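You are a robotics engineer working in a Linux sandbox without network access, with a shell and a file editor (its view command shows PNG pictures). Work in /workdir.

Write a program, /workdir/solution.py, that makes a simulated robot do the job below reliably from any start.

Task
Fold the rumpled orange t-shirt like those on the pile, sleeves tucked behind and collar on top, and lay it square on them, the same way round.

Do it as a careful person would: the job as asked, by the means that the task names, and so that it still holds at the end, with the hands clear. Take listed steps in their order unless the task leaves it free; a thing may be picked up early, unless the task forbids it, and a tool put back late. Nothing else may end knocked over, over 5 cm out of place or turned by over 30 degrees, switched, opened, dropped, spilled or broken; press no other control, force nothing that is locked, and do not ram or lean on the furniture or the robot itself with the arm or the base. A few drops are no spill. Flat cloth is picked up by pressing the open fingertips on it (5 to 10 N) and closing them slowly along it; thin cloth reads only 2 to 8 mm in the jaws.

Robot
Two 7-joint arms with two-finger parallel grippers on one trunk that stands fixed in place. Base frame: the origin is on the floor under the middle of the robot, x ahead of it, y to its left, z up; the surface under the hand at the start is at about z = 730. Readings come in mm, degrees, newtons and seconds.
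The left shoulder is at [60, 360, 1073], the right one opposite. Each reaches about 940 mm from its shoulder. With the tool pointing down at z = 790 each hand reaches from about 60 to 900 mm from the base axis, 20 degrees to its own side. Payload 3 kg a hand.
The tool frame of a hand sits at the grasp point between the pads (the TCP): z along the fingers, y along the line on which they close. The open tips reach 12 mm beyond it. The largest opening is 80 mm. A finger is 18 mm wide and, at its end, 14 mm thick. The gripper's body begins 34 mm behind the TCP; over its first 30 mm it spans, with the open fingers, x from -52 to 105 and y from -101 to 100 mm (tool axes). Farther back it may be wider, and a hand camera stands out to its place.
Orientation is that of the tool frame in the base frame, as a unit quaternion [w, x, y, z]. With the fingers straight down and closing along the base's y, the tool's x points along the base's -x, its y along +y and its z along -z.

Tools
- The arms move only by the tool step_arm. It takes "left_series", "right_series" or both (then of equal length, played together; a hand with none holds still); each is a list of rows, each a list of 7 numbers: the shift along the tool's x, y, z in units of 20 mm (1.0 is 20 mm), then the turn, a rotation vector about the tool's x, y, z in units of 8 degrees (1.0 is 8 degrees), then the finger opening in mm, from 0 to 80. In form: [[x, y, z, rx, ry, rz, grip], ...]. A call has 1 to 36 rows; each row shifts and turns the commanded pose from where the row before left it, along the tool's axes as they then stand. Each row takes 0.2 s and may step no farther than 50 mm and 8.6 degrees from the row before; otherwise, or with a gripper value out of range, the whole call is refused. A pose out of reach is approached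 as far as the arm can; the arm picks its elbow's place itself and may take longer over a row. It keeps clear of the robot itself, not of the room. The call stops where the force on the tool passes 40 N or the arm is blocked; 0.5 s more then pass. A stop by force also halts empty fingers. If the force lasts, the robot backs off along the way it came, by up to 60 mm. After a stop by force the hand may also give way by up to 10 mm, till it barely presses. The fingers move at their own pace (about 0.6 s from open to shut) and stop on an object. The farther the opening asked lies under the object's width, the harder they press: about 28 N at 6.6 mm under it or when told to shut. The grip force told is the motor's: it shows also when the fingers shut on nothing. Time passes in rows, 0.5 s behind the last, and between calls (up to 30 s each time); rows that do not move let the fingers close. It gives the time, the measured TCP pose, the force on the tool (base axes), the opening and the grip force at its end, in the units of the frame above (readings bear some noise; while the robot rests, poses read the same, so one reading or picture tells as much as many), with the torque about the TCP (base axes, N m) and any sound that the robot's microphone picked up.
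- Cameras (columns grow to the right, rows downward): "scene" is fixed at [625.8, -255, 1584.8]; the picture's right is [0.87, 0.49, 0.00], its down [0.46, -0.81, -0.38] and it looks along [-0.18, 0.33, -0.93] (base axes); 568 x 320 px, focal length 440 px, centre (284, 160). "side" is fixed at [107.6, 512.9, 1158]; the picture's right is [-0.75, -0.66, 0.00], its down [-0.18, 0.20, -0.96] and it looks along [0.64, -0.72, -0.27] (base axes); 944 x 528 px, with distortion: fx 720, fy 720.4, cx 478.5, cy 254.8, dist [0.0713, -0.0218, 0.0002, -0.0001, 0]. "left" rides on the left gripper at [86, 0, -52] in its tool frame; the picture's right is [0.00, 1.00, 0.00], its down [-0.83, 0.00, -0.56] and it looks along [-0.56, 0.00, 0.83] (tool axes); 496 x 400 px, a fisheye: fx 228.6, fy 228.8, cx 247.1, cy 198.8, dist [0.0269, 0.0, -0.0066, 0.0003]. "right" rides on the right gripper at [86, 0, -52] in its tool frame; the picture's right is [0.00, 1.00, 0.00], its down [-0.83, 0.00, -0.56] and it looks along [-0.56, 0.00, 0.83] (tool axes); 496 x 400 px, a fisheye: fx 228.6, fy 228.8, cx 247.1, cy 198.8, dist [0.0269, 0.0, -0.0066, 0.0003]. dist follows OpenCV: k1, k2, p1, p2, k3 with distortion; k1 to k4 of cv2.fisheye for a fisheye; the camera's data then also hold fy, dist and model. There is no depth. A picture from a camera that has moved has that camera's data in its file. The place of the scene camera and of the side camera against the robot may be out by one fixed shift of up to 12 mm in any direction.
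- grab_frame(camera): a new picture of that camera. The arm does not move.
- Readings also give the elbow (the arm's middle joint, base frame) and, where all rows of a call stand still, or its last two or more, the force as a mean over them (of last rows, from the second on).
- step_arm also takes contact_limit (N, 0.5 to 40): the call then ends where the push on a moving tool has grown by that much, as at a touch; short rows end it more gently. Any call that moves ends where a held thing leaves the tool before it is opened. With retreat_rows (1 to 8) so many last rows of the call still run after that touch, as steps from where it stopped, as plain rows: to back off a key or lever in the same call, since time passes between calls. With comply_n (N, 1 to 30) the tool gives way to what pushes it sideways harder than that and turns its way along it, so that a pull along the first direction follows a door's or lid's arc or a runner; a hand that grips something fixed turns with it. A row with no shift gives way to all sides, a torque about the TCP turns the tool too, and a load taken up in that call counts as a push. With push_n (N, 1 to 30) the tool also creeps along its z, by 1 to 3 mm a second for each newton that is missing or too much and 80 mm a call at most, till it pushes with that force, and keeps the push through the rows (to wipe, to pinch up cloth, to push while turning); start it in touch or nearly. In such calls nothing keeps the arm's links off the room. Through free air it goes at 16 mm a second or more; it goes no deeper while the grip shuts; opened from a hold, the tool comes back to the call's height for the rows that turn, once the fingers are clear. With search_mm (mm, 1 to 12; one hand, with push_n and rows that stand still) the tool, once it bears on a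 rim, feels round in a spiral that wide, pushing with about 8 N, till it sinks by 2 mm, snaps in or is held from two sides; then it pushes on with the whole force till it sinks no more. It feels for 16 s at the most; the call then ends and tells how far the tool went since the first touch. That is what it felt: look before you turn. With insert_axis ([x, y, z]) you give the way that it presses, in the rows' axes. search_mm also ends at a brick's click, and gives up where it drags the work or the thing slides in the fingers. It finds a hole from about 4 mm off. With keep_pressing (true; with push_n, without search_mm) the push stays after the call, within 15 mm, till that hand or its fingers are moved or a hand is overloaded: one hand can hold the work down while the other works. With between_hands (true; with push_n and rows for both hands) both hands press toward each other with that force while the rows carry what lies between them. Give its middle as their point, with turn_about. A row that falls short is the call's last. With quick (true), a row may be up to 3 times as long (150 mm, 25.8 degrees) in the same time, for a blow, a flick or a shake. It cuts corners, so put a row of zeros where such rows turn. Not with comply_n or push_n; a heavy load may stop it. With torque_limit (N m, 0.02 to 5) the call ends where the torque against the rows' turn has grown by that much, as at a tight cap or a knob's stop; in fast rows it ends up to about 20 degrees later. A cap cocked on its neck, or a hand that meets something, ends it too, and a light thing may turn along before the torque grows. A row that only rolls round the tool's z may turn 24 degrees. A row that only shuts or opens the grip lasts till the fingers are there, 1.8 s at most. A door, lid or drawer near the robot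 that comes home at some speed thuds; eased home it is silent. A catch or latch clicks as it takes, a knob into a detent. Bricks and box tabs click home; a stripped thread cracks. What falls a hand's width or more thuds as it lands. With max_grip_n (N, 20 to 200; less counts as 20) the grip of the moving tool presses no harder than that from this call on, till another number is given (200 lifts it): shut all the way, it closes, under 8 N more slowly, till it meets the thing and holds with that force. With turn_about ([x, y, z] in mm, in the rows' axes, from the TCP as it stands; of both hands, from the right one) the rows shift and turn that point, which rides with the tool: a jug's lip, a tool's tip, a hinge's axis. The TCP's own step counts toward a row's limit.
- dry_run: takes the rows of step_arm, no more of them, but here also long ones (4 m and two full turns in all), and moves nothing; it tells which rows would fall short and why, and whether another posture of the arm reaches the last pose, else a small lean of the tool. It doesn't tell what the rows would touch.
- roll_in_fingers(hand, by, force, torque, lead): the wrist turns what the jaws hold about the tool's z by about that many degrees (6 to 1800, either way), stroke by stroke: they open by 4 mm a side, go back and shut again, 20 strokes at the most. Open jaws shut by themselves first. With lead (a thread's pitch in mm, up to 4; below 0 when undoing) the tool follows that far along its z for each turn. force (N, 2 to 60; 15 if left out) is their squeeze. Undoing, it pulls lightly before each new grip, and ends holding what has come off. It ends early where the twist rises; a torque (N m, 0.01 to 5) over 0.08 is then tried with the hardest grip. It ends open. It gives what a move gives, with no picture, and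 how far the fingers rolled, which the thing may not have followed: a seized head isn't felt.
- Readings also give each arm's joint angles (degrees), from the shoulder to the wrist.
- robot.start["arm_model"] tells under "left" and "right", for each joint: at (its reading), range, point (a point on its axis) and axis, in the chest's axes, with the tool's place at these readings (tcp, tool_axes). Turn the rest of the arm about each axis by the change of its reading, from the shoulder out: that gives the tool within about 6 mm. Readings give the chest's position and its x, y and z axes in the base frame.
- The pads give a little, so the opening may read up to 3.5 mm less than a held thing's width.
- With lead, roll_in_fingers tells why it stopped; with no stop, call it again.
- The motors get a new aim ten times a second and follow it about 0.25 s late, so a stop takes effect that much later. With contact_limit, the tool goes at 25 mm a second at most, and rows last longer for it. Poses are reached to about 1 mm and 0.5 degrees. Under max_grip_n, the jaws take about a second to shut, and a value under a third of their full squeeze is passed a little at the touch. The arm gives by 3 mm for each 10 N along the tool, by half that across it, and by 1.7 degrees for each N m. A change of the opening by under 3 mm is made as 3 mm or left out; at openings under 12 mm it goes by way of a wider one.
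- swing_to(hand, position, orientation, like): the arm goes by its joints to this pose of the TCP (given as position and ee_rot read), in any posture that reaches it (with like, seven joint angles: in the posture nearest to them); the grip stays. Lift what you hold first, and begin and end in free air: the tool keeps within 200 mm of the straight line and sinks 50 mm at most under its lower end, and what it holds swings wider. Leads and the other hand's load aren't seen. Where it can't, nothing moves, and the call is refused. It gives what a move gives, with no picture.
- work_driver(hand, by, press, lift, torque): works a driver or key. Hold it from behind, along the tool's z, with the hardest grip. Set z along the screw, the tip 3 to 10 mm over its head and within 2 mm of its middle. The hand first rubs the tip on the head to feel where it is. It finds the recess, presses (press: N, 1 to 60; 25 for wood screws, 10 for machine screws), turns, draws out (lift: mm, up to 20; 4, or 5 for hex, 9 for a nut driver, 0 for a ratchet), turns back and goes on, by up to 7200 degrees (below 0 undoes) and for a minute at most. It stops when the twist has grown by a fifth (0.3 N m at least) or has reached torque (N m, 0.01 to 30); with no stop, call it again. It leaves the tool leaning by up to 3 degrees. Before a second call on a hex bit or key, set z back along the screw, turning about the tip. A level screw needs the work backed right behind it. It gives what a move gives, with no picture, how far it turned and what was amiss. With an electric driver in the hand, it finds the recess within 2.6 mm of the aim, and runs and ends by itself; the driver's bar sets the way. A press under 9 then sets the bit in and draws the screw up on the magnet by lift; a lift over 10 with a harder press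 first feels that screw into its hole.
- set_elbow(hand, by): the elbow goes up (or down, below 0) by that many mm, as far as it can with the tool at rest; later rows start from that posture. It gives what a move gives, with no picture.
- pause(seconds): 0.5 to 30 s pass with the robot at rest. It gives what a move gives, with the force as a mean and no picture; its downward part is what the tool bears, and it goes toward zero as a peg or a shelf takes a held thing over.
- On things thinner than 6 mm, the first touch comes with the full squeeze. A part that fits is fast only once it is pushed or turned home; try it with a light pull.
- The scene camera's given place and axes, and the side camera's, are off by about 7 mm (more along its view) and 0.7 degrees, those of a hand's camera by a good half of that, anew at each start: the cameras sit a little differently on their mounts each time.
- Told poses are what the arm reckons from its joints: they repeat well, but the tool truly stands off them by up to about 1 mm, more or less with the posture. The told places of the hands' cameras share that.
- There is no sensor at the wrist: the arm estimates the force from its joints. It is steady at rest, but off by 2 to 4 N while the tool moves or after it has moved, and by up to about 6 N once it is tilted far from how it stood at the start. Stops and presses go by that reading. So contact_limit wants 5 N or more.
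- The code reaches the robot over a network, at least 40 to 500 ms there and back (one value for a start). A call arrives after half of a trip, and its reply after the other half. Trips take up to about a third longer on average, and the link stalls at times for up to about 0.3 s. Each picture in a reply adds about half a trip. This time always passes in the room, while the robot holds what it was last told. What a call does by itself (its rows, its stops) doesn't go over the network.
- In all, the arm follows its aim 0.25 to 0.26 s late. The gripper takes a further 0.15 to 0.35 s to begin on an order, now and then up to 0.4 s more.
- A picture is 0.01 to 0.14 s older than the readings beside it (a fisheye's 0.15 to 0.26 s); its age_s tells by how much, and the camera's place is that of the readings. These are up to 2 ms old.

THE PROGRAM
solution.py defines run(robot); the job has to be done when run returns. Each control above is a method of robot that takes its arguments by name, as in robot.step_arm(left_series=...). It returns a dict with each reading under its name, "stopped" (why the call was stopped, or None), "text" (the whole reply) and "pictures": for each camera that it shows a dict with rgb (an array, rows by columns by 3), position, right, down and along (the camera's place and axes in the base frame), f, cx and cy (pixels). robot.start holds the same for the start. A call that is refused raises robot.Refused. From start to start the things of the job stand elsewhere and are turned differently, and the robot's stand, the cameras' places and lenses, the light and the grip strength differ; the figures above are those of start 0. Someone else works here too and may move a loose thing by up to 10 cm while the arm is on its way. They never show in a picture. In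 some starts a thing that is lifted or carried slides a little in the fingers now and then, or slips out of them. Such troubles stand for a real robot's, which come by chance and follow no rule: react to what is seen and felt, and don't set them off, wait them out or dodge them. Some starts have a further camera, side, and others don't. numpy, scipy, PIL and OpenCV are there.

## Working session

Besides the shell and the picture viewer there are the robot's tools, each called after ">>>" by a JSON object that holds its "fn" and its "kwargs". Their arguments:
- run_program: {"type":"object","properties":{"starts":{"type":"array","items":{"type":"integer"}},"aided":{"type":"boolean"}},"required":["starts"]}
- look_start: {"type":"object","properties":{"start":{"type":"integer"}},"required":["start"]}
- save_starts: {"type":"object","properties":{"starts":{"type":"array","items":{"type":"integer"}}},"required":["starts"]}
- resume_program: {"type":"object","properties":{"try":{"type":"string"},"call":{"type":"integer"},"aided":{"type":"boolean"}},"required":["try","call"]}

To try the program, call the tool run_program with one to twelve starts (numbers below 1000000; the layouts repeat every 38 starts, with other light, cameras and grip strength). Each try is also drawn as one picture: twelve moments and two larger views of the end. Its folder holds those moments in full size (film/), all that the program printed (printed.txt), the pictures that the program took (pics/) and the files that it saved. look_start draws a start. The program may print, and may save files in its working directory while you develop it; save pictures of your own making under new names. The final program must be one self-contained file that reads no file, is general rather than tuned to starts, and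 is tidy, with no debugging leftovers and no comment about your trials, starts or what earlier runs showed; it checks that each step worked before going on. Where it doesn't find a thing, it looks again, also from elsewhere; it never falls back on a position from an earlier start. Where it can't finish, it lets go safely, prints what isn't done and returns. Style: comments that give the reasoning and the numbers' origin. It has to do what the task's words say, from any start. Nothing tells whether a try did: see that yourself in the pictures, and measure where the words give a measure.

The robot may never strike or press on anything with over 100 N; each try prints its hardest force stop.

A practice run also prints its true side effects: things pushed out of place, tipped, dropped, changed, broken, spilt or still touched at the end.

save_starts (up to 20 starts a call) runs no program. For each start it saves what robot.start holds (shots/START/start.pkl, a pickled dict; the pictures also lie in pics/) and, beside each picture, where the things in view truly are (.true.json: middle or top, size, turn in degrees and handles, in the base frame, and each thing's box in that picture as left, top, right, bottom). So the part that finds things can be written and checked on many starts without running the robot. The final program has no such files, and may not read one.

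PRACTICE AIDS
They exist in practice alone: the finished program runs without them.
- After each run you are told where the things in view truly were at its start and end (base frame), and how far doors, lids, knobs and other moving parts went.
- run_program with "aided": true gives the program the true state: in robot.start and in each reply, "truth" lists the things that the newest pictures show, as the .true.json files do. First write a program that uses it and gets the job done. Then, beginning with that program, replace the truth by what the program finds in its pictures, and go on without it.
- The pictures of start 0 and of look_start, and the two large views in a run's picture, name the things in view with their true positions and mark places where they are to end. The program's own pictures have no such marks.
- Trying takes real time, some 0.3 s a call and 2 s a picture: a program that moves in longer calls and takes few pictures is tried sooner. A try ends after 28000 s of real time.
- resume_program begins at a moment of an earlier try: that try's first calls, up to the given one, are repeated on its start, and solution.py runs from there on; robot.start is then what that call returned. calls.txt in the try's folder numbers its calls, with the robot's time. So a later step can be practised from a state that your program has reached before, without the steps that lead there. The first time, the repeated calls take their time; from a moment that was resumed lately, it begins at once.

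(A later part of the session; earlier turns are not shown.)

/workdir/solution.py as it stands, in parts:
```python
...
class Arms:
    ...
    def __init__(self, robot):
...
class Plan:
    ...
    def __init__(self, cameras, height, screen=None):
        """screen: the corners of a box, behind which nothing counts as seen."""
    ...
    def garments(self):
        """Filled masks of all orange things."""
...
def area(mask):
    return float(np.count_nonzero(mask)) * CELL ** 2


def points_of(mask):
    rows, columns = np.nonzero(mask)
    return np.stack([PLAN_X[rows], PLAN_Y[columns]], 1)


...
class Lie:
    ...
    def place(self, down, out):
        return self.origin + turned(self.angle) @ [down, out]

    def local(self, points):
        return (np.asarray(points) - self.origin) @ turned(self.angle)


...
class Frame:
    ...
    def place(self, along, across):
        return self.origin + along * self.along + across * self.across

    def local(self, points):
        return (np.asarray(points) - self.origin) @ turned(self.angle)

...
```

```bash
cd /workdir && cat src/b_vision.py src/b2_shape.py src/b3_finding.py src/z_dev.py; cat dev/build.sh dev/ed.py dev/score.py
```

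```text
# ---------------------------------------------------------------- seeing

CELL = 2.0                              # mm a pixel in the plan view, about what the cameras resolve
PLAN_X = np.arange(100.0, 1260.0, CELL)     # rows of the plan view
PLAN_Y = np.arange(-1000.0, 900.0, CELL)    # its columns


def project(camera, points):
    """Pixels of base-frame points in a hand's fisheye, and whether each is in free view."""
    ray = points - camera["position"]
    x, y, z = ray @ camera["right"], ray @ camera["down"], ray @ camera["along"]
    r = np.hypot(x, y) + 1e-9
    angle = np.arctan2(r, z)
    bent = angle * np.polyval([*camera["dist"][::-1], 1.0], angle ** 2)
    u = camera["cx"] + camera["f"] * bent * x / r
    v = camera["cy"] + camera["fy"] * bent * y / r
    height, width = camera["rgb"].shape[:2]
    inside = (angle < 1.02) & (u > 2) & (u < width - 3) & (v > 2) & (v < height - 3)
    # The fingertips begin 13 degrees below the camera's axis, the gripper's body at 36;
    # open fingers leave a window of 14 degrees to each side between them.
    below, aside = np.arctan2(y, z), np.arctan2(abs(x), z)
    free = (below < np.radians(13)) | ((below < np.radians(35)) & (aside < np.radians(14)))
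    return u, v, inside & free


def balanced(rgb):
    """Colours as shares of the grey table's, which takes out exposure and colour cast."""
    pixels = rgb.reshape(-1, 3)[::7].astype(np.float32) + 1
    grey = pixels[(np.ptp(pixels, axis=1) < 0.3 * pixels.max(1)) & (pixels.mean(1) > 60)]
    if len(grey) < 100:
        grey = pixels
    bright = grey.mean(1)
    table = np.median(grey[bright >= np.median(bright)], 0)
    return (rgb.astype(np.float32) + 3) / (table + 3)


class Plan:
    """The pictures of one moment, laid on a level plane at the given height."""

    def __init__(self, cameras, height, screen=None):
        """screen: the corners of a box, behind which nothing counts as seen."""
        self.cameras = cameras
        grid = np.stack(np.broadcast_arrays(PLAN_X[:, None], PLAN_Y[None], height), -1).astype(np.float32)
        total, weight = 0.0, 0.0
        for camera in cameras:
            u, v, free = project(camera, grid)
            if screen is not None:
                eye = np.asarray(camera["position"])
                shade = eye[:2] + (screen - eye)[:, :2] * ((height - eye[2]) / (screen[:, 2:] - eye[2]))
                free &= ~filled(cv2.convexHull(shade.astype(np.float32))[:, 0])
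            colour = cv2.remap(balanced(camera["rgb"]), u.astype(np.float32), v.astype(np.float32), cv2.INTER_LINEAR)
            # Steep views count most: raised cloth is displaced least in them.
            ray = grid - camera["position"]
            share = free * (ray[..., 2] ** 2 / np.sum(ray ** 2, -1)) ** 6
            total, weight = total + colour * share[..., None], weight + share
        self.seen = weight > 1e-7
        self.colour = np.where(self.seen[..., None], total / np.maximum(weight, 1e-7)[..., None], 1.0).astype(np.float32)
        smooth = cv2.GaussianBlur(self.colour, (0, 0), 0.8)
        self.light = smooth.mean(2)
        self.red = np.log(smooth[..., 0] / smooth[..., 1])
        self.yellow = np.log(smooth[..., 1] / smooth[..., 2])
        # Against the table, red and yellow read 0.5 and 0.55 on the cloth, 0.22 and 0.35 on
        # wicker, and 0.07 and 0.3 on the print's cream ground.
        self.orange = (self.red > 0.31) & (self.yellow > 0.12)
        self.cream = opened((self.red < 0.14) & (self.red > -0.03) & (self.yellow > 0.17) & (self.light > 0.6), 3)

    def garments(self):
        """Filled masks of all orange things."""
        printed = grown(self.cream & grown(opened(self.orange, 5), 40), 10) & (self.yellow > 0.17)
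        cloth = self.orange | printed
        cloth = opened(cv2.morphologyEx(cloth.astype(np.uint8), cv2.MORPH_CLOSE, disc(2)), 2)
        found = []
        for contour in cv2.findContours(cloth.astype(np.uint8), cv2.RETR_EXTERNAL, cv2.CHAIN_APPROX_NONE)[0]:
            mask = cv2.drawContours(np.zeros(cloth.shape, np.uint8), [contour], -1, 1, -1) > 0
            if area(mask & self.orange) > 2500:
                found.append(mask)
        return found

    def prints(self):
        """Middle and heading (toward the collar) of each whole print: an oval of about 112 x 143 mm,
        lying across the chest, with a green dot on the collar's side."""
        ground = cv2.morphologyEx(self.cream.astype(np.uint8), cv2.MORPH_CLOSE, disc(8))
        found = []
        for contour in cv2.findContours(ground, cv2.RETR_EXTERNAL, cv2.CHAIN_APPROX_NONE)[0]:
            if cv2.contourArea(contour) * CELL ** 2 < 5000:
                continue
            oval = cv2.fillConvexPoly(np.zeros_like(ground), cv2.convexHull(contour), 1) > 0
            green = points_of(oval & (self.red < -0.15) & (self.yellow > 0.05))
            if 8500 < area(oval) < 17000 and len(green) > 10:
                points = points_of(oval)
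                middle = points.mean(0)
                by_dot = heading(green.mean(0) - middle)
                by_oval = wrap(heading(np.linalg.eigh(np.cov(points.T))[1][:, 0]), by_dot, 180)
                # A slanting view shears the two headings opposite ways, so their mean holds.
                found.append((middle, (by_dot + by_oval) / 2 + 1.3))
        return found


def disc(radius):
    n = 2 * int(round(radius / CELL)) + 1
    return cv2.getStructuringElement(cv2.MORPH_ELLIPSE, (n, n))


def opened(mask, radius):
    return cv2.morphologyEx(mask.astype(np.uint8), cv2.MORPH_OPEN, disc(radius)) > 0


def grown(mask, radius):
    return cv2.distanceTransform((~mask).astype(np.uint8), cv2.DIST_L2, 5) <= radius / CELL


def area(mask):
    return float(np.count_nonzero(mask)) * CELL ** 2


def points_of(mask):
    return np.stack([PLAN_X[rows], PLAN_Y[columns]], 1)


def outline(mask):
    contours = cv2.findContours(mask.astype(np.uint8), cv2.RETR_EXTERNAL, cv2.CHAIN_APPROX_NONE)[0]
    pixels = max(contours, key=len)[:, 0]
    return np.stack([PLAN_X[pixels[:, 1]], PLAN_Y[pixels[:, 0]]], 1)


def filled(polygon):
    pixels = (np.asarray(polygon)[:, ::-1] - [PLAN_Y[0], PLAN_X[0]]) / CELL
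    mask = np.zeros((len(PLAN_X), len(PLAN_Y)), np.uint8)
    return cv2.fillPoly(mask, [np.round(pixels * 8).astype(np.int32)], 1, shift=3) > 0


def tip_direction(mask, tip, radius=45.0):
    """The way that a tip of the outline points."""
    points = points_of(mask)
    return unit(tip - points[np.linalg.norm(points - tip, axis=1) < radius].mean(0))


# ---------------------------------------------------------------- the shirt's cut

# Measured on the shirt lying flat, in mm: (down from the collar, out from the middle line).
LENGTH, HALF_WIDTH = 488.0, 184.0
NECK, SHOULDER_SEAM, SLEEVE_TIP = (2.0, 57.0), (50.0, 150.0), (134.0, 267.0)
CUFF_END, ARMPIT = (217.0, 204.0), (204.0, 176.0)
HALF_CUT = np.array([(16.0, 0.0), (13.0, 35.0), NECK, (12.0, 68.0), SHOULDER_SEAM, (88.0, 215.0), SLEEVE_TIP,
                     CUFF_END, ARMPIT, (LENGTH, HALF_WIDTH), (LENGTH, 0.0)])
CUT = np.vstack([HALF_CUT, HALF_CUT[-2:0:-1] * [1, -1]])


def resampled(polygon, step=5.0):
    """Evenly spaced points of a closed outline, with their outward normals."""
    x, y = np.asarray(polygon, float).T
    if np.sum(x * np.roll(y, -1) - y * np.roll(x, -1)) < 0:
        x, y = x[::-1], y[::-1]
    x, y = np.append(x, x[0]), np.append(y, y[0])
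    run = np.concatenate([[0], np.cumsum(np.hypot(np.diff(x), np.diff(y)))])
    at = np.arange(0, run[-1], step)
    points = np.stack([np.interp(at, run, x), np.interp(at, run, y)], 1)
    along = np.roll(points, -2, 0) - np.roll(points, 2, 0)
    along /= np.linalg.norm(along, axis=1, keepdims=True) + 1e-9
    return points, along[:, ::-1] * [1, -1]


def turned(degrees):
    c, s = way(degrees)
    return np.array([[c, -s], [s, c]])


class Lie:
    """Where the cut lies best in an outline, of which only a part has to match."""

    def __init__(self, mask, cut=CUT, weights=None):
        self.mask = mask
        self.rim, self.normals = resampled(outline(mask))
        self.cut, self.cut_normals = resampled(cut)
        # Straight sides and hem match any fold line, so the shaped upper edge counts for more.
        self.weights = np.where(self.cut[:, 0] < CUFF_END[0] + 2, 1.0, 0.35)
        self.tree = cKDTree(self.rim)
        found = [self._refined(*guess) for guess in self._voted()]
        self.score, self.angle, self.origin, self.matched = max(found, key=lambda f: f[0])

    def _voted(self):
        """Each pair of points with like normals votes for the shift that joins them."""
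        peaks = []
        for angle in range(0, 360, 4):
            rotation = turned(angle)
            i, j = np.nonzero(self.cut_normals @ rotation.T @ self.normals.T > np.cos(np.radians(12)))
            shifts = self.rim[j] - self.cut[i] @ rotation.T
            cells = np.floor((shifts - shifts.min(0)) / 6).astype(int)
            votes = np.zeros(cells.max(0) + 1, np.float32)
            np.add.at(votes, tuple(cells.T), self.weights[i])
            votes = cv2.GaussianBlur(votes, (0, 0), 1.0)
            best = np.unravel_index(np.argmax(votes), votes.shape)
            peaks.append((votes[best], angle, shifts.min(0) + (np.array(best) + 0.5) * 6))
        return [p[1:] for p in sorted(peaks, key=lambda p: -p[0])[:14]]

    def _refined(self, angle, origin):
        for spread in (14, 12, 10, 8, 7, 6, 6, 6):
            arms, normals = self.cut @ turned(angle).T, self.cut_normals @ turned(angle).T
            distance, j = self.tree.query(arms + origin)
            matched = np.exp(-(distance / spread) ** 2 / 2) * (np.sum(normals * self.normals[j], 1) > 0.85)
            share = (matched * self.weights)[:, None]
            rows = np.column_stack([normals, (arms[:, 0] * normals[:, 1] - arms[:, 1] * normals[:, 0]) / 200])
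            error = np.sum((self.rim[j] - arms - origin) * normals, 1)
            step = np.linalg.solve(rows.T @ (rows * share) + 0.5 * np.eye(3), (rows * share).T @ error)
            origin, angle = origin + step[:2], angle + np.degrees(step[2] / 200)
        # Folds only take cloth inward, so what lies outside the cut speaks against a match.
        spilled = area(self.mask & ~grown(filled(self.cut @ turned(angle).T + origin), 12))
        return 5.0 * np.sum(share) - spilled / 150, wrap(angle), origin, matched

    def place(self, down, out):
        return self.origin + turned(self.angle) @ [down, out]

    def local(self, points):
        return (np.asarray(points) - self.origin) @ turned(self.angle)


# ---------------------------------------------------------------- finding things

PILE_TOP = TABLE + 41.0                 # two folded shirts
PILE_SIZE = np.array([244.0, 215.0])    # from fold to collar, and across
WIDTH = 208.0                           # between the side folds; they spread a little under the upper half


class Frame:
    """Axes of something that lies on the table: along its length, and across to the left of that."""

    def __init__(self, origin, angle):
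        self.origin, self.angle = np.asarray(origin, float), float(angle)
        self.along, self.across = way(angle), way(angle + 90)

    def place(self, along, across):
        return self.origin + along * self.along + across * self.across

    def local(self, points):
        return (np.asarray(points) - self.origin) @ turned(self.angle)

    def box(self, size=PILE_SIZE):
        return np.array([self.place(i * size[0] / 2, j * size[1] / 2) for i, j in ((1, 1), (1, -1), (-1, -1), (-1, 1))])

    def leftmost(self):
        return self.box()[:, 1].max()


def find_edge(cameras):
    """The x of the table's near edge: the last line at which the picture brightens over most of its
    width. Seen from above the table, what lies below hides 17 mm more behind that edge."""
    plan = Plan(cameras, TABLE)
    bare = plan.seen[:-6] & ~plan.orange[:-6] & ~plan.orange[6:]
    rises = np.mean(((plan.light[6:] > 1.07 * plan.light[:-6]) & bare)[:, abs(PLAN_Y) < 250], 1)
    rows = np.nonzero((rises > 0.55) & (PLAN_X[3:-3] < 600))[0]
    return PLAN_X[3 + rows[-1]] - 17 if len(rows) else None


def find_pile(camera, spot=None):
    """The pile by its print, which lies 57 mm from its middle and 10 mm under its highest point.
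    A shirt that lies open shows a print too, but has more cloth round it."""
    plan = Plan([camera], PILE_TOP - 10)
    piles = [Frame(middle + 57 * way(angle) - 4 * way(angle + 90), angle) for middle, angle in plan.prints()]

    def crowded(pile):
        ring = filled(pile.box(PILE_SIZE + 110)) & ~filled(pile.box(PILE_SIZE + 50))
        return area(ring & plan.orange) / area(ring)

    piles = [p for p in piles if crowded(p) < 0.35 and (spot is None or np.linalg.norm(p.origin - spot) < 200)]
    return min(piles, key=crowded) if piles else None


def stack_mask(plan, spot):
    stacks = [m for m in plan.garments() if np.linalg.norm(points_of(m).mean(0) - spot) < 200]
    if not stacks:
        raise Trouble("the pile does not show")
    return max(stacks, key=area)


def edge_point(mask, inside, direction):
    """Where a ray from inside a mask leaves it for good."""
    points = inside + np.arange(0.0, 400.0)[:, None] * direction
    cells = np.round((points - [PLAN_X[0], PLAN_Y[0]]) / CELL).astype(int)
    cells = np.clip(cells, 0, np.array(mask.shape) - 1)
    hits = np.nonzero(mask[cells[:, 0], cells[:, 1]])[0]
    if not len(hits):
        raise Trouble("no cloth where it should lie")
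    return points[hits[-1]]


def side_line(mask, frame, sign, stations):
    """How far out the cloth reaches on one side of a frame, at each station along it."""
    across = way(frame.angle + 90)
    return np.array([frame.local(edge_point(mask, frame.place(s, 0), sign * across))[1] for s in stations])


class OpenShirt(Lie):
    """The shirt lying open, collar to the left. Its near side is folded over on top, as the hands
    left it; the far side is the one that is pinched next."""

    def __init__(self, plan, mask):
        super().__init__(mask)
        if self.score < 360 or abs(wrap(self.angle + 90)) > 30:
            raise Trouble("the shirt does not lie open")
        self.face_up = area(opened(~grown(~mask, 10) & ~plan.orange, 3)) > 2500       # a fifth of the print
        self.along, self.out = way(self.angle), way(self.angle + 90)
        self.edge = outline(mask)
        down, self.aside = self.local(self.edge).T
        self.tip = np.argmin(np.where((self.aside > 15) & (self.aside < 105), down, np.inf))
        self.corner, near = (self.edge[np.argmax(self.edge @ (self.along + k * self.out))] for k in (0.8, -0.8))
        self.sleeve = self.edge[np.argmax(self.aside)]
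        # With nothing folded under, the hem's corner is square (it reads about 100 degrees) and
        # 502 mm from the collar's tip, and 270 to 320 mm of the hem show.
        wedge = 360 * area(mask & (np.hypot(PLAN_X[:, None] - self.corner[0], PLAN_Y - self.corner[1]) < 100)) / (np.pi * 100 ** 2)
        length, hem = np.linalg.norm(self.corner - [self.edge[self.tip], near], axis=1)
        self.smooth = length > 472 and 88 < wedge < 108 and hem > 245
        stations = np.arange(70.0, 421.0, 50.0)
        fold = np.array([self.aside[abs(down - s) < 5].min(initial=0) for s in stations])
        slope, offset = np.polyfit(stations, fold, 1)
        self.fold = Frame(self.place(0, offset), self.angle + np.degrees(slope))
        bow = abs(fold - offset - slope * stations).max()
        span = self.fold.local([self.edge[self.tip], self.sleeve, self.corner])[:, 1] - [NECK[1], SLEEVE_TIP[1], HALF_WIDTH]
        self.half_folded = self.smooth and not self.face_up and bow < 14 and np.all(abs(span - [104, 95, 90]) < [22, 50, 30])
        log('lie', round(self.score), round(self.angle), 'up', self.face_up, 'length', round(length), 'wedge', round(wedge), 'hem', round(hem), self.smooth,
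            'fold', fold.round().astype(int).tolist(), 'bow', round(bow), 'span', span.round(), self.half_folded)

    def line(self, out_top, out_hem):
        """Pinch places at the ends of a line down the far side, that far from the middle line at the
        shoulder and at the hem. They are measured off the collar's tip and the hem's corner, as
        pleats may lie between."""
        wanted = np.hypot(np.interp(out_top, HALF_CUT[2:6, 1], HALF_CUT[2:6, 0]) - NECK[0], out_top - NECK[1])
        miss = abs(np.linalg.norm(self.edge - self.edge[self.tip], axis=1) - wanted)
        top = self.edge[np.argmin(np.where(self.aside > self.aside[self.tip], miss, np.inf))]
        hem = edge_point(self.mask, self.corner - (HALF_WIDTH - 3 - out_hem) * self.out - 100 * self.along, self.along)
        return {"left": top + 16 * self.along, "right": hem - 16 * self.along}


class Folded(Frame):
    """The shirt with both sides folded in; the frame points from its middle to the collar, which lies
    at about that heading."""

    def __init__(self, plan, mask, angle):
        super().__init__(points_of(mask).mean(0), angle)
        self.mask = mask
        self.length = np.ptp(self.local(points_of(mask))[:, 0])
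        stations = np.linspace(25 - self.length / 2, self.length / 2 - 65, 7)
        for _ in range(2):
            right, left = (side_line(mask, self, sign, stations) for sign in (-1, 1))
            slope, offset = np.polyfit(stations, (right + left) / 2, 1)
            super().__init__(self.place(0, offset), self.angle + np.degrees(slope))
        end, collar = np.percentile(self.local(points_of(mask))[:, 0], [1.0, 99.9]) - [3, 0]
        super().__init__(self.place((end + collar) / 2, 0), self.angle)
        self.length, self.widths = collar - end, left - right
        self.widest = abs(self.local(points_of(mask))[:, 1]).max()
        prints = [self.local(middle) for camera in plan.cameras for middle, _ in Plan([camera], TABLE + 20).prints()]
        log('folded', self.origin.round(), round(self.angle, 1), 'length', round(self.length), 'widths', self.widths.round().astype(int).tolist(), 'widest', round(self.widest), 'print', [p.round().tolist() for p in prints if abs(p).max() < 100])


def stack_faults(camera, pile):
    """What keeps the shirt from lying neatly on the pile, seen from above."""
    along, across = pile.local(outline(stack_mask(Plan([camera], PILE_TOP + 12), pile.origin))).T
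    prints = [(pile.local(middle) + [57, 0], wrap(angle - pile.angle)) for middle, angle in Plan([camera], PILE_TOP + 26).prints()]
    log('stack along', round(along.min()), round(along.max()), 'across', round(across.min()), round(across.max()), 'print', [(p.round().tolist(), round(a, 1)) for p, a in prints])
    faults = []
    if max(abs(along).max() - PILE_SIZE[0] / 2, abs(across).max() - PILE_SIZE[1] / 2) > 25:
        faults.append("it reaches past the pile's edges")
    if not any(abs(offset).max() < 25 and abs(angle) < 12 for offset, angle in prints):
        faults.append("its print is not where the pile's was")
    return faults

# DEV
import time as _time, pickle as _pickle, os as _os, traceback as _tb
_STARTS={'[592.8, 198.4, 1058.6]': 0, '[514.4, 235.2, 1042.1]': 1, '[429.2, 320.9, 1070.9]': 2, '[593.8, 146.2, 1058.7]': 3, '[605.8, 155.3, 1085.8]': 4, '[603.1, 122.6, 1071.9]': 5, '[407.8, -46.7, 1083.3]': 6, '[640.3, 276.7, 1090.0]': 7, '[603.7, 276.4, 1009.8]': 8, '[515.4, 243.8, 1014.1]': 9, '[536.8, 280.1, 995.9]': 10, '[529.8, 281.0, 1090.2]': 11, '[408.7, 37.9, 1090.3]': 12, '[482.7, 48.1, 1039.8]': 13, '[657.0, 116.0, 1085.8]': 14, '[587.3, 182.0, 1079.2]': 15, '[520.4, 96.4, 1094.5]': 16, '[580.0, 249.8, 1060.4]': 17, '[407.6, 47.4, 1056.2]': 18, '[648.6, 177.1, 1030.0]': 19, '[652.1, 178.7, 1081.7]': 20, '[520.4, 294.4, 1069.3]': 21, '[491.5, 219.6, 1036.4]': 22, '[545.7, 90.3, 1001.1]': 23, '[577.3, 173.0, 1096.2]': 24, '[547.9, 265.8, 1085.6]': 25, '[544.4, 225.6, 1058.1]': 26, '[664.5, 197.8, 1021.5]': 27, '[489.9, 257.4, 1068.9]': 28, '[679.6, 126.8, 1073.0]': 29, '[630.8, 204.4, 997.8]': 30, '[561.2, 165.0, 1013.3]': 31, '[551.9, 116.9, 1090.2]': 32, '[607.6, 211.7, 1002.3]': 33, '[606.2, 228.7, 993.7]': 34, '[616.6, 222.6, 1092.1]': 35, '[656.9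, 184.3, 1058.1]': 36, '[577.7, 278.0, 1048.0]': 37}
_S={'n':0,'shots':0,'robot':None}
_ORDER=[0,1,2,6,7,10,11,13,21,26,28,35]
def ATTEMPTS(): return 1
def V(n,every=1):
    k=_ORDER.index(_S['n']) if _S['n'] in _ORDER else _S['n']
    return k//every%n
def log(*a):
    with open('log.txt','a') as f: print(*a,file=f)
def _r(v): return np.round(np.array(v,float)).astype(int).tolist()
class _Log:
    def __init__(s,robot):
        s.r=robot; s.start=robot.start; s.Refused=robot.Refused; s.t0=_time.time(); s.n=0; s.last=None
    def __getattr__(s,name):
        def call(**k):
            rep=getattr(s.r,name)(**k); s.n+=1
            if name=='dry_run':
                log(f'#{s.n} dry',rep['text'].split(chr(10))[0][:200] if 'other arm' in rep['text'] else rep['text'][:300].replace(chr(10),' ')); return rep
            if name=='grab_frame':
                tr=[t for t in rep.get('truth') or [] if t['name']=='orange t-shirt']
                txt=' '.join(f"{a}={np.array(t[a]).tolist()}".replace('.0','').replace(' ','') for t in tr for a in t if a not in('name','box','centre'))
                txt+=' '+' '.join(f"P{_r(t['centre'][:2])}{round(t['yaw']+90)}".replace(' ','') for t in rep.get('truth') or [] if 'folded' in t['name'])
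                if txt!=s.last: log(f"#{s.n} pic {k['camera']}",txt)
                s.last=txt
                return rep
            n=len(k.get('left_series') or k.get('right_series') or [])
            extra=[l for l in rep['text'].split('\n') if 'reach' in l or 'sound' in l or 'heard' in l]
            log(f"#{s.n} [{_time.time()-s.t0:.0f}s t={rep['t']}] {name[:4]} {n}",{a:b for a,b in k.items() if a in('hand','push_n','contact_limit')} or '',
              *[f"| {h[0]} {_r(rep[h+'_position'])} F{_r(rep[h+'_wrist_force'])} w{rep[h+'_grip_width']} q{_r(rep[h+'_joint angles'])}".replace(', ',',') for h in HANDS if h+'_series' in k or k.get('hand')==h],rep['stopped'] or '',*extra)
            return rep
        return call
def dbg(tag,plan,points=(),polys=(),masks=()):
    _S['shots']+=1
    im=np.clip(plan.colour*200,0,255).astype(np.uint8)[:,:,::-1].copy()
    px=lambda p:np.round((np.asarray(p,float)[...,:2][...,::-1]-[PLAN_Y[0],PLAN_X[0]])/CELL).astype(np.int32)
    for m in masks: cv2.drawContours(im,cv2.findContours(m.astype(np.uint8),cv2.RETR_LIST,cv2.CHAIN_APPROX_NONE)[0],-1,(255,0,255),1)
    for p in polys: cv2.polylines(im,[px(p)],True,(0,160,0),1)
    for p in points: cv2.circle(im,tuple(px(p).tolist()),3,(255,0,0),-1)
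    cv2.imwrite(f"d{_S['shots']:02d}_{tag}.png",im[::-1,::-1])
    _pickle.dump(plan.cameras,open(f"d{_S['shots']:02d}_{tag}.pkl",'wb'))
def snap(tag):
    _S['shots']+=1; r=_S['robot']
    for cam in ('side','scene'):
        if cam in _S['cams'] and (cam=='side' or tag=='carry'):
            cv2.imwrite(f"s{_S['shots']:02d}_{tag}_{cam}.jpg",r.grab_frame(camera=cam)['pictures'][cam]['rgb'][:,:,::-1])
_run=run
def run(robot):
    _S['n']=_STARTS.get(str(robot.start['left_position']),100+int(robot.start['left_position'][0]*10)); _S['robot']=_Log(robot); _S['cams']=list(robot.start['pictures']) or ['side','scene']
    log('start',_S['n'],_os.getcwd())
    try: _run(_S['robot'])
    except Exception as e:
        log(_tb.format_exc()); print('EXC',repr(e)[:100])
cd /workdir; cat src/a_motion.py src/b_vision.py src/b2_shape.py src/b3_finding.py src/c_job.py src/z_dev.py $1 > solution.py; python3 -c "import runpy; runpy.run_path('solution.py'); print('ok')"; python3 -m pyflakes solution.py 2>/dev/null | head
A,B,C,V_='/workdir/src/a_motion.py','/workdir/src/b3_finding.py','/workdir/src/c_job.py','/workdir/src/b_vision.py'
def sub(f,a,b):
    s=open(f).read(); assert s.count(a)==1,(f,a,s.count(a)); open(f,'w').write(s.replace(a,b))
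def between(f,a,b,new):
    s=open(f).read(); i=s.index(a); j=s.index(b,i); open(f,'w').write(s[:i]+new+s[j:])
"true end state in the pile's frame, from the last logged picture"
import sys,glob,re,numpy as np
def way(a): return np.array([np.cos(np.radians(a)),np.sin(np.radians(a))])
for d in sorted(glob.glob(f'/workdir/runs/{sys.argv[1]}_start*'),key=lambda d:int(d.split('start')[1])):
    L=[l for l in open(d+'/log.txt') if ' pic ' in l and 'corners' in l and ' P[' in l]
    if not L: continue
    l=L[-1]; g=lambda k:np.array(eval(re.search(r'\b'+k+r'=(\S+)',l).group(1)),float)
    P=re.findall(r'P(\[[-\d,]+\])(-?\d+)',l)[0]; o=np.array(eval(P[0])); a=float(P[1])
    f=lambda p:np.column_stack([(np.atleast_2d(p)[:,:2]-o)@way(a),(np.atleast_2d(p)[:,:2]-o)@way(a+90),np.atleast_2d(p)[:,2]-771]).round().astype(int)
    c=f(g('corners')); c=c[np.argsort(np.arctan2(c[:,1],c[:,0]))]
    print(d.split('start')[1],'corners',str(c.tolist()).replace(' ',''),'top',g('top_z')-771,'hem',str(f(g('own_corners'))[:2].tolist()).replace(' ',''),'neck',f(g('neck'))[0],g('lies_open'))
```

View /workdir/start0/pics/000_scene.png

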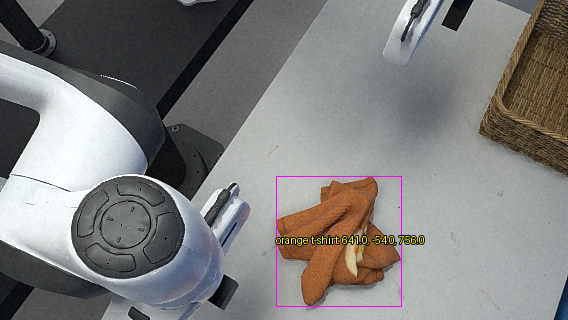

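```bash
cd /workdir && cat dev/sheet.py && python3 dev/sheet.py 020 all 'strip' 3 300 1.6 && ls runs/020_start40
```

```text
"sheet.py RUN starts(comma|all) glob [cols] [half-size mm] [scale]: crops of the plan pictures round the shirt, one row a start"
import sys,glob,os,re,cv2,numpy as np,pickle
sys.path.insert(0,'/workdir/dev')
from zoom import *
run=sys.argv[1]; starts=sorted(int(d.split('start')[1]) for d in glob.glob(f'/workdir/runs/{run}_start*')) if sys.argv[2]=='all' else list(map(int,sys.argv[2].split(',')))
pat=re.compile(sys.argv[3]); cols=int(sys.argv[4]); half=float(sys.argv[5]) if len(sys.argv)>5 else 310; sc=float(sys.argv[6]) if len(sys.argv)>6 else 0.55
N=int(2*half*sc); ims=[]
for n in starts:
    d=f'/workdir/runs/{run}_start{n}/'
    fs=sorted((f for f in os.listdir(d) if re.match(r'[ds]\d\d_',f) and not f.endswith('png') and pat.search(f)),key=lambda f:f[1:3])
    for f in fs:
        if f.endswith('pkl'):
            cams=pickle.load(open(d+f,'rb')); z=785 if 'end' in f or 'pile' in f else 737
            plan=Plan(cams,float(z)); g=plan.garments()
            if 'end' in f or 'pile' in f: m=max(g,key=lambda m:area(m&plan.cream))
            else: m=max(g,key=lambda m:points_of(m)[:,1].mean()+area(m)/1000)
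            p=points_of(m); c=(p.min(0)+p.max(0))/2
            im=ortho(cams,c[0]-half,c[0]+half,c[1]-half,c[1]+half,z,sc,False)
        else:
            im=cv2.imread(d+f); h,w=im.shape[:2]; k=N/min(w,int(h*1.3)); im=cv2.resize(im,None,fx=k,fy=k,interpolation=cv2.INTER_AREA); x=max(0,(im.shape[1]-N)//2); im=im[:,x:x+N]
        o=np.zeros((N,N,3),np.uint8); o[:min(N,im.shape[0]),:min(N,im.shape[1])]=im[:N,:N]
        cv2.putText(o,f'{n} {f[:-4]}',(4,14),0,0.5,(0,130,0),2); ims.append(o)
while len(ims)%cols: ims.append(ims[0]*0)
cv2.imwrite('/workdir/view/a.jpg',np.vstack([np.hstack(ims[i:i+cols]) for i in range(0,len(ims),cols)]),[1,88])
calls.txt
d01_heap.pkl
d01_heap.png
d02_tail.pkl
d02_tail.png
d03_diag.pkl
d03_diag.png
d04_lie.pkl
d04_lie.png
d05_lie.pkl
d05_lie.png
d06_lie.pkl
d06_lie.png
d07_strip.pkl
d07_strip.png
d09_hem.pkl
d09_hem.png
d10_packet.pkl
d10_packet.png
d12_packet.pkl
d12_packet.png
film
film.png
log.txt
pics
printed.txt
s08_strip_side.jpg
s11_packet_side.jpg
s13_packet_side.jpg
solution.py
```

View /workdir/view/a.jpg

```text
read_image /workdir/view/a.jpg failed: ret.returncode=1, ret.stderr=b'convert: the picture is 2880x7680 pixels; each side may be at most 4096\n'
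```

```bash
cd /workdir && python3 dev/sheet.py 020 all 'd\d\d_strip' 3 270 0.9
```

```text
(no output)
```

View /workdir/view/a.jpg

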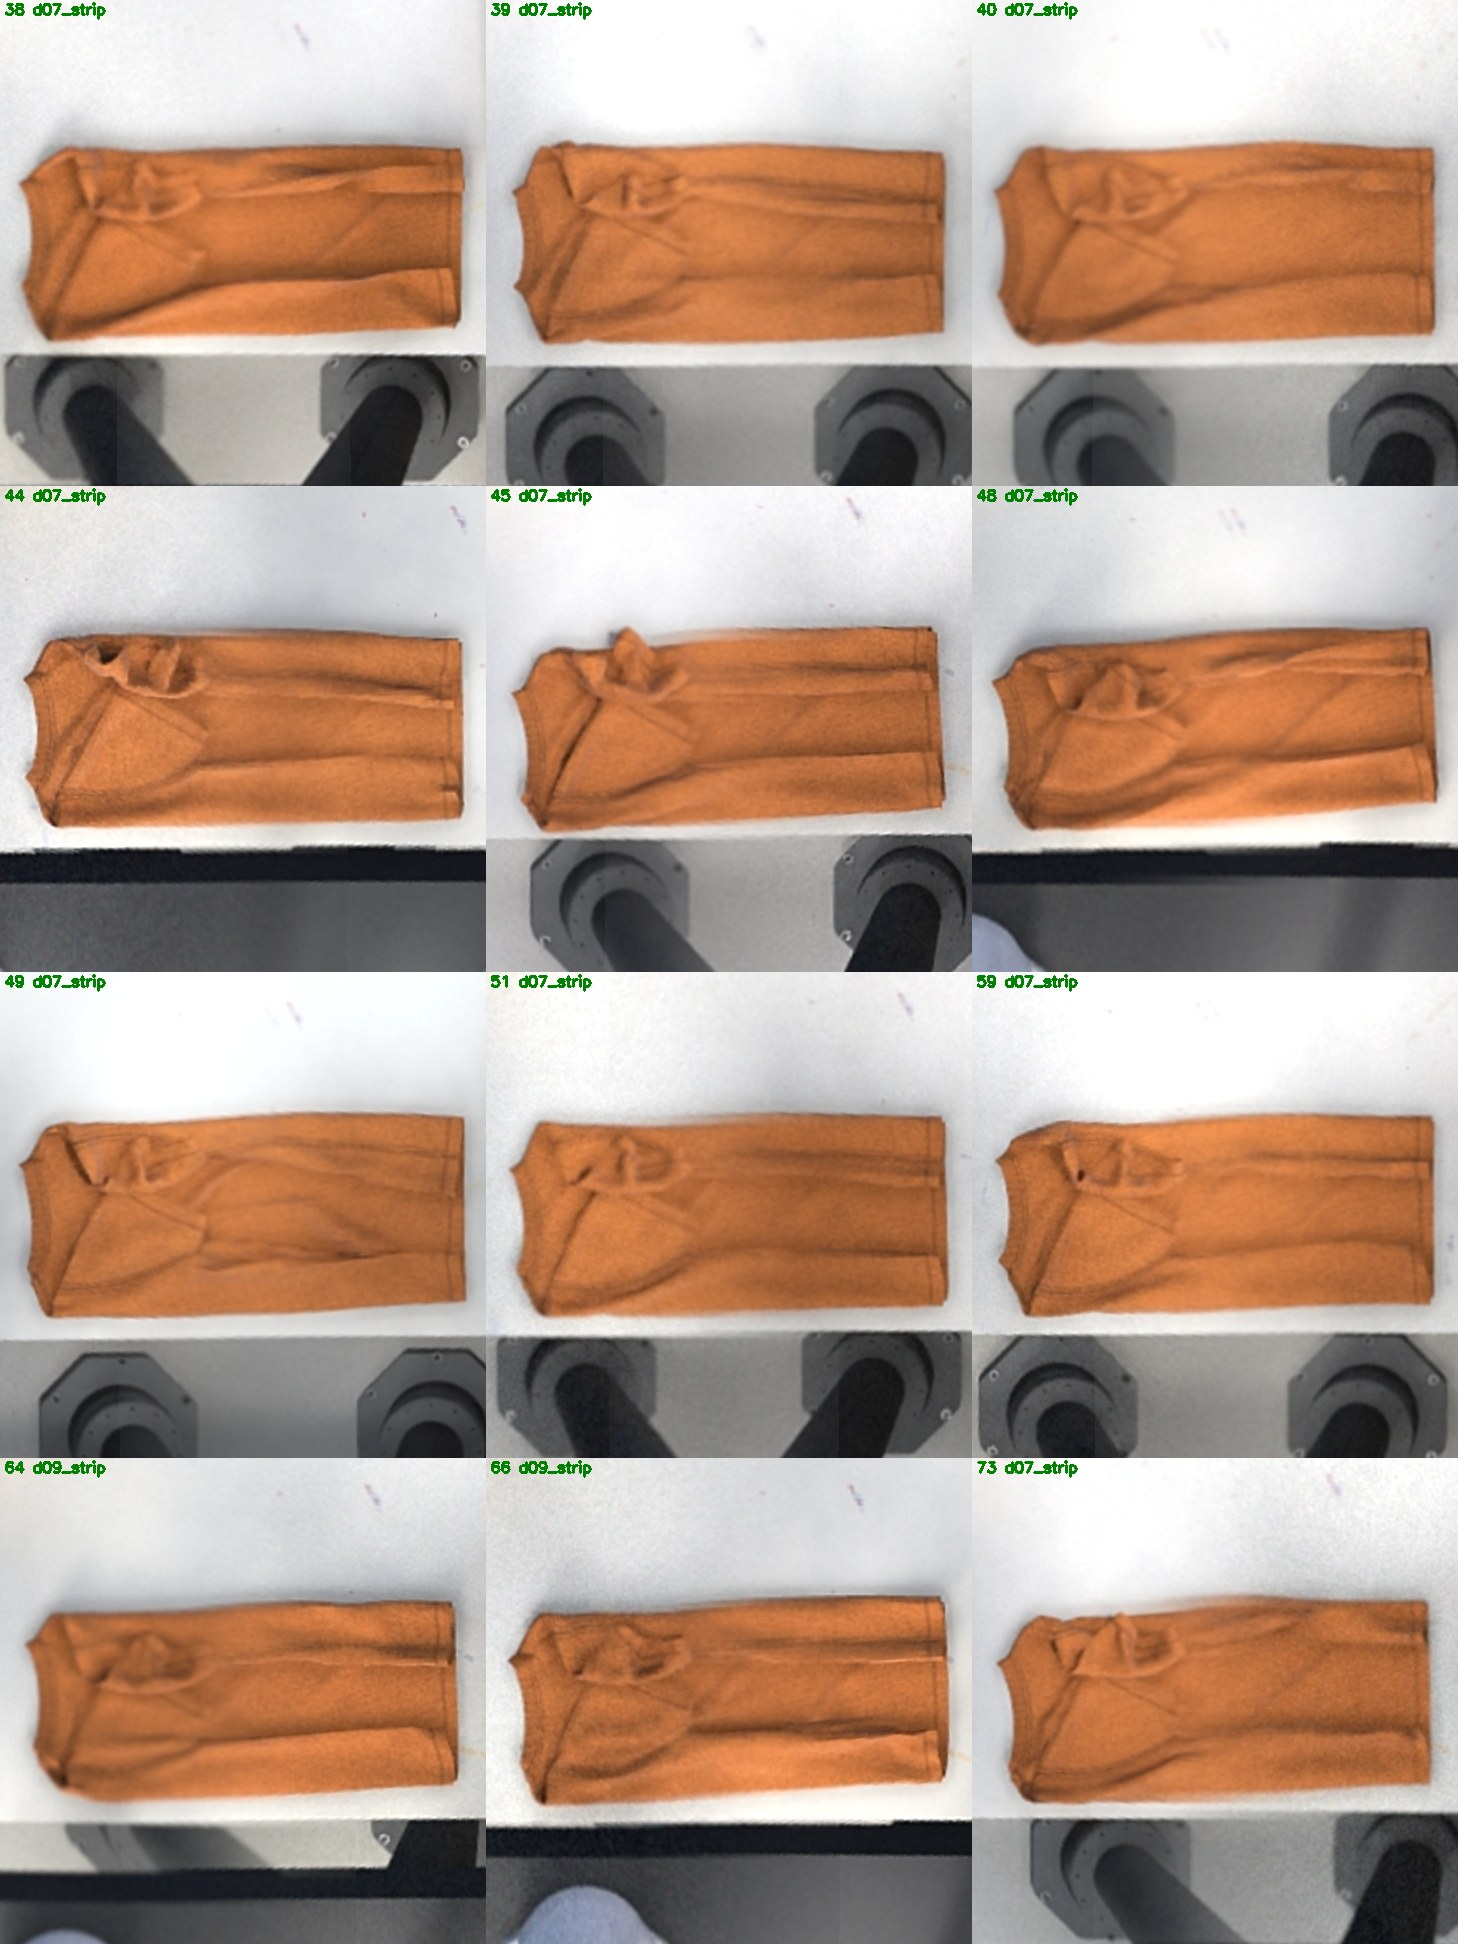

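```bash
cd /workdir && for r in 019 020; do for d in runs/${r}_start*; do echo $d $(grep -E '^far' $d/log.txt | head -2 | tr '\n' ' ') $(grep -E '^folded' $d/log.txt | head -1 | sed 's/.*length/length/; s/print.*//'); done; done; grep -n "used" dev/c_job_019.py dev/c_job_018.py | head
cat > dev/sh.py <<'E'
import sys,glob,pickle,numpy as np
sys.path.insert(0,'/workdir/dev')
from zoom import *
import runpy
G=runpy.run_path('/workdir/solution.py'); G['Folded'].__init__.__globals__['log']=lambda *a:None
for f in sorted(glob.glob(f'/workdir/runs/{sys.argv[1]}_start*/d*_strip.pkl')):
    plan=G['Plan'](pickle.load(open(f,'rb')),742.); m=max(plan.garments(),key=lambda m:points_of(m)[:,1].mean()+area(m)/1000); m=G['opened'](m,5)
    s=G['Folded'](plan,m,90)
    print(f.split('/')[3],round(s.length),[int(s.length/2-s.local(G['edge_point'](m,s.place(120,t),s.along))[0]) for t in (-90,-85,-80,-70,-57,0,57,70,80,85,90)])
E
python3 dev/sh.py 020
```

```text
runs/019_start0 far left 127 321 105 far right 473 240 161 length 483 widths [173, 177, 181, 179, 175, 177, 179] widest 92
runs/019_start1 far left 129 315 110 far right 467 255 147 length 477 widths [186, 190, 184, 176, 170, 170, 162] widest 95
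runs/019_start10
runs/019_start11 far left 131 320 117 far right 464 239 174 length 469 widths [185, 189, 189, 189, 183, 181, 181] widest 96
runs/019_start13
runs/019_start21 far left 132 321 105 far right 464 248 154 length 474 widths [179, 185, 183, 183, 177, 173, 172] widest 94
runs/019_start26 far left 117 315 111 far right 459 262 140 length 482 widths [183, 184, 184, 179, 174, 172, 175] widest 94
runs/019_start28 far left 133 319 118 far right 475 238 175 length 479 widths [190, 191, 189, 185, 184, 181, 181] widest 97
runs/019_start3
runs/019_start35 far left 112 303 136 far right 454 258 157 length 483 widths [198, 196, 194, 186, 182, 178, 172] widest 101
runs/019_start6 far left 123 325 113 far right 469 258 156 length 481 widths [185, 190, 189, 188, 181, 176, 173] widest 96
runs/019_start7 far left 130 306 120 far right 470 244 157 length 482 widths [192, 190, 188, 179, 173, 167, 165] widest 100
runs/020_start38 far left 138 333 163 far right 478 248 178 length 481 widths [193, 199, 203, 203, 199, 199, 207] widest 106
runs/020_start39 far left 121 333 163 far right 455 271 155 length 469 widths [195, 205, 209, 213, 211, 209, 213] widest 111
runs/020_start40 far left 138 334 162 far right 474 255 171 length 478 widths [203, 205, 213, 211, 207, 207, 209] widest 109
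runs/020_start44 far left 145 316 180 far right 464 265 161 length 475 widths [195, 201, 207, 207, 205, 207, 209] widest 105
runs/020_start45 far left 126 310 186 far right 448 255 171 length 463 widths [196, 201, 203, 202, 197, 211, 194] widest 113
runs/020_start48 far left 138 333 163 far right 468 255 171 length 476 widths [187, 196, 202, 204, 200, 198, 198] widest 102
runs/020_start49 far left 126 332 164 far right 468 273 153 length 481 widths [199, 207, 213, 214, 209, 211, 207] widest 108
runs/020_start51 far left 121 328 168 far right 461 264 162 length 472 widths [205, 209, 211, 210, 203, 203, 207] widest 109
runs/020_start59 far left 138 337 159 far right 472 255 171 length 475 widths [203, 203, 207, 210, 205, 203, 209] widest 106
runs/020_start64 far left 132 341 155 far right 461 259 167 length 465 widths [199, 201, 205, 207, 204, 203, 203] widest 105
runs/020_start66 far left 123 329 167 far right 466 258 168 length 472 widths [202, 204, 206, 206, 203, 205, 205] widest 106
runs/020_start73 far left 135 321 175 far right 460 254 172 length 466 widths [198, 201, 207, 209, 206, 204, 197] widest 110
020_start38 481 [20, 14, 10, -2, 0, 6, 0, 3, 6, 8, 12]
020_start39 469 [13, 13, 9, 5, -4, 5, 5, 11, 15, 15, 19]
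020_start40 478 [17, 15, 11, 5, -2, 5, -1, 4, 8, 10, 14]
020_start44 475 [14, 12, 10, 4, -3, 7, -2, 5, 9, 11, 12]
020_start45 463 [24, 20, 18, 13, 4, 5, 0, 0, 4, 8, 10]
020_start48 476 [22, 16, 11, 1, -3, 4, 0, 4, 9, 11, 14]
020_start49 481 [14, 11, 9, 3, -3, 4, 0, 2, 8, 7, 9]
020_start51 472 [16, 14, 12, 6, -4, 7, 1, 5, 10, 12, 14]
020_start59 475 [17, 11, 7, -1, 0, 6, 3, 8, 12, 16, 16]
020_start64 465 [10, 6, 4, -4, 0, 4, 2, 11, 19, 21, 29]
020_start66 472 [14, 12, 8, 3, -5, 7, 0, 2, 6, 7, 9]
020_start73 466 [18, 16, 12, 7, -5, 7, -2, 0, 4, 8, 11]
```

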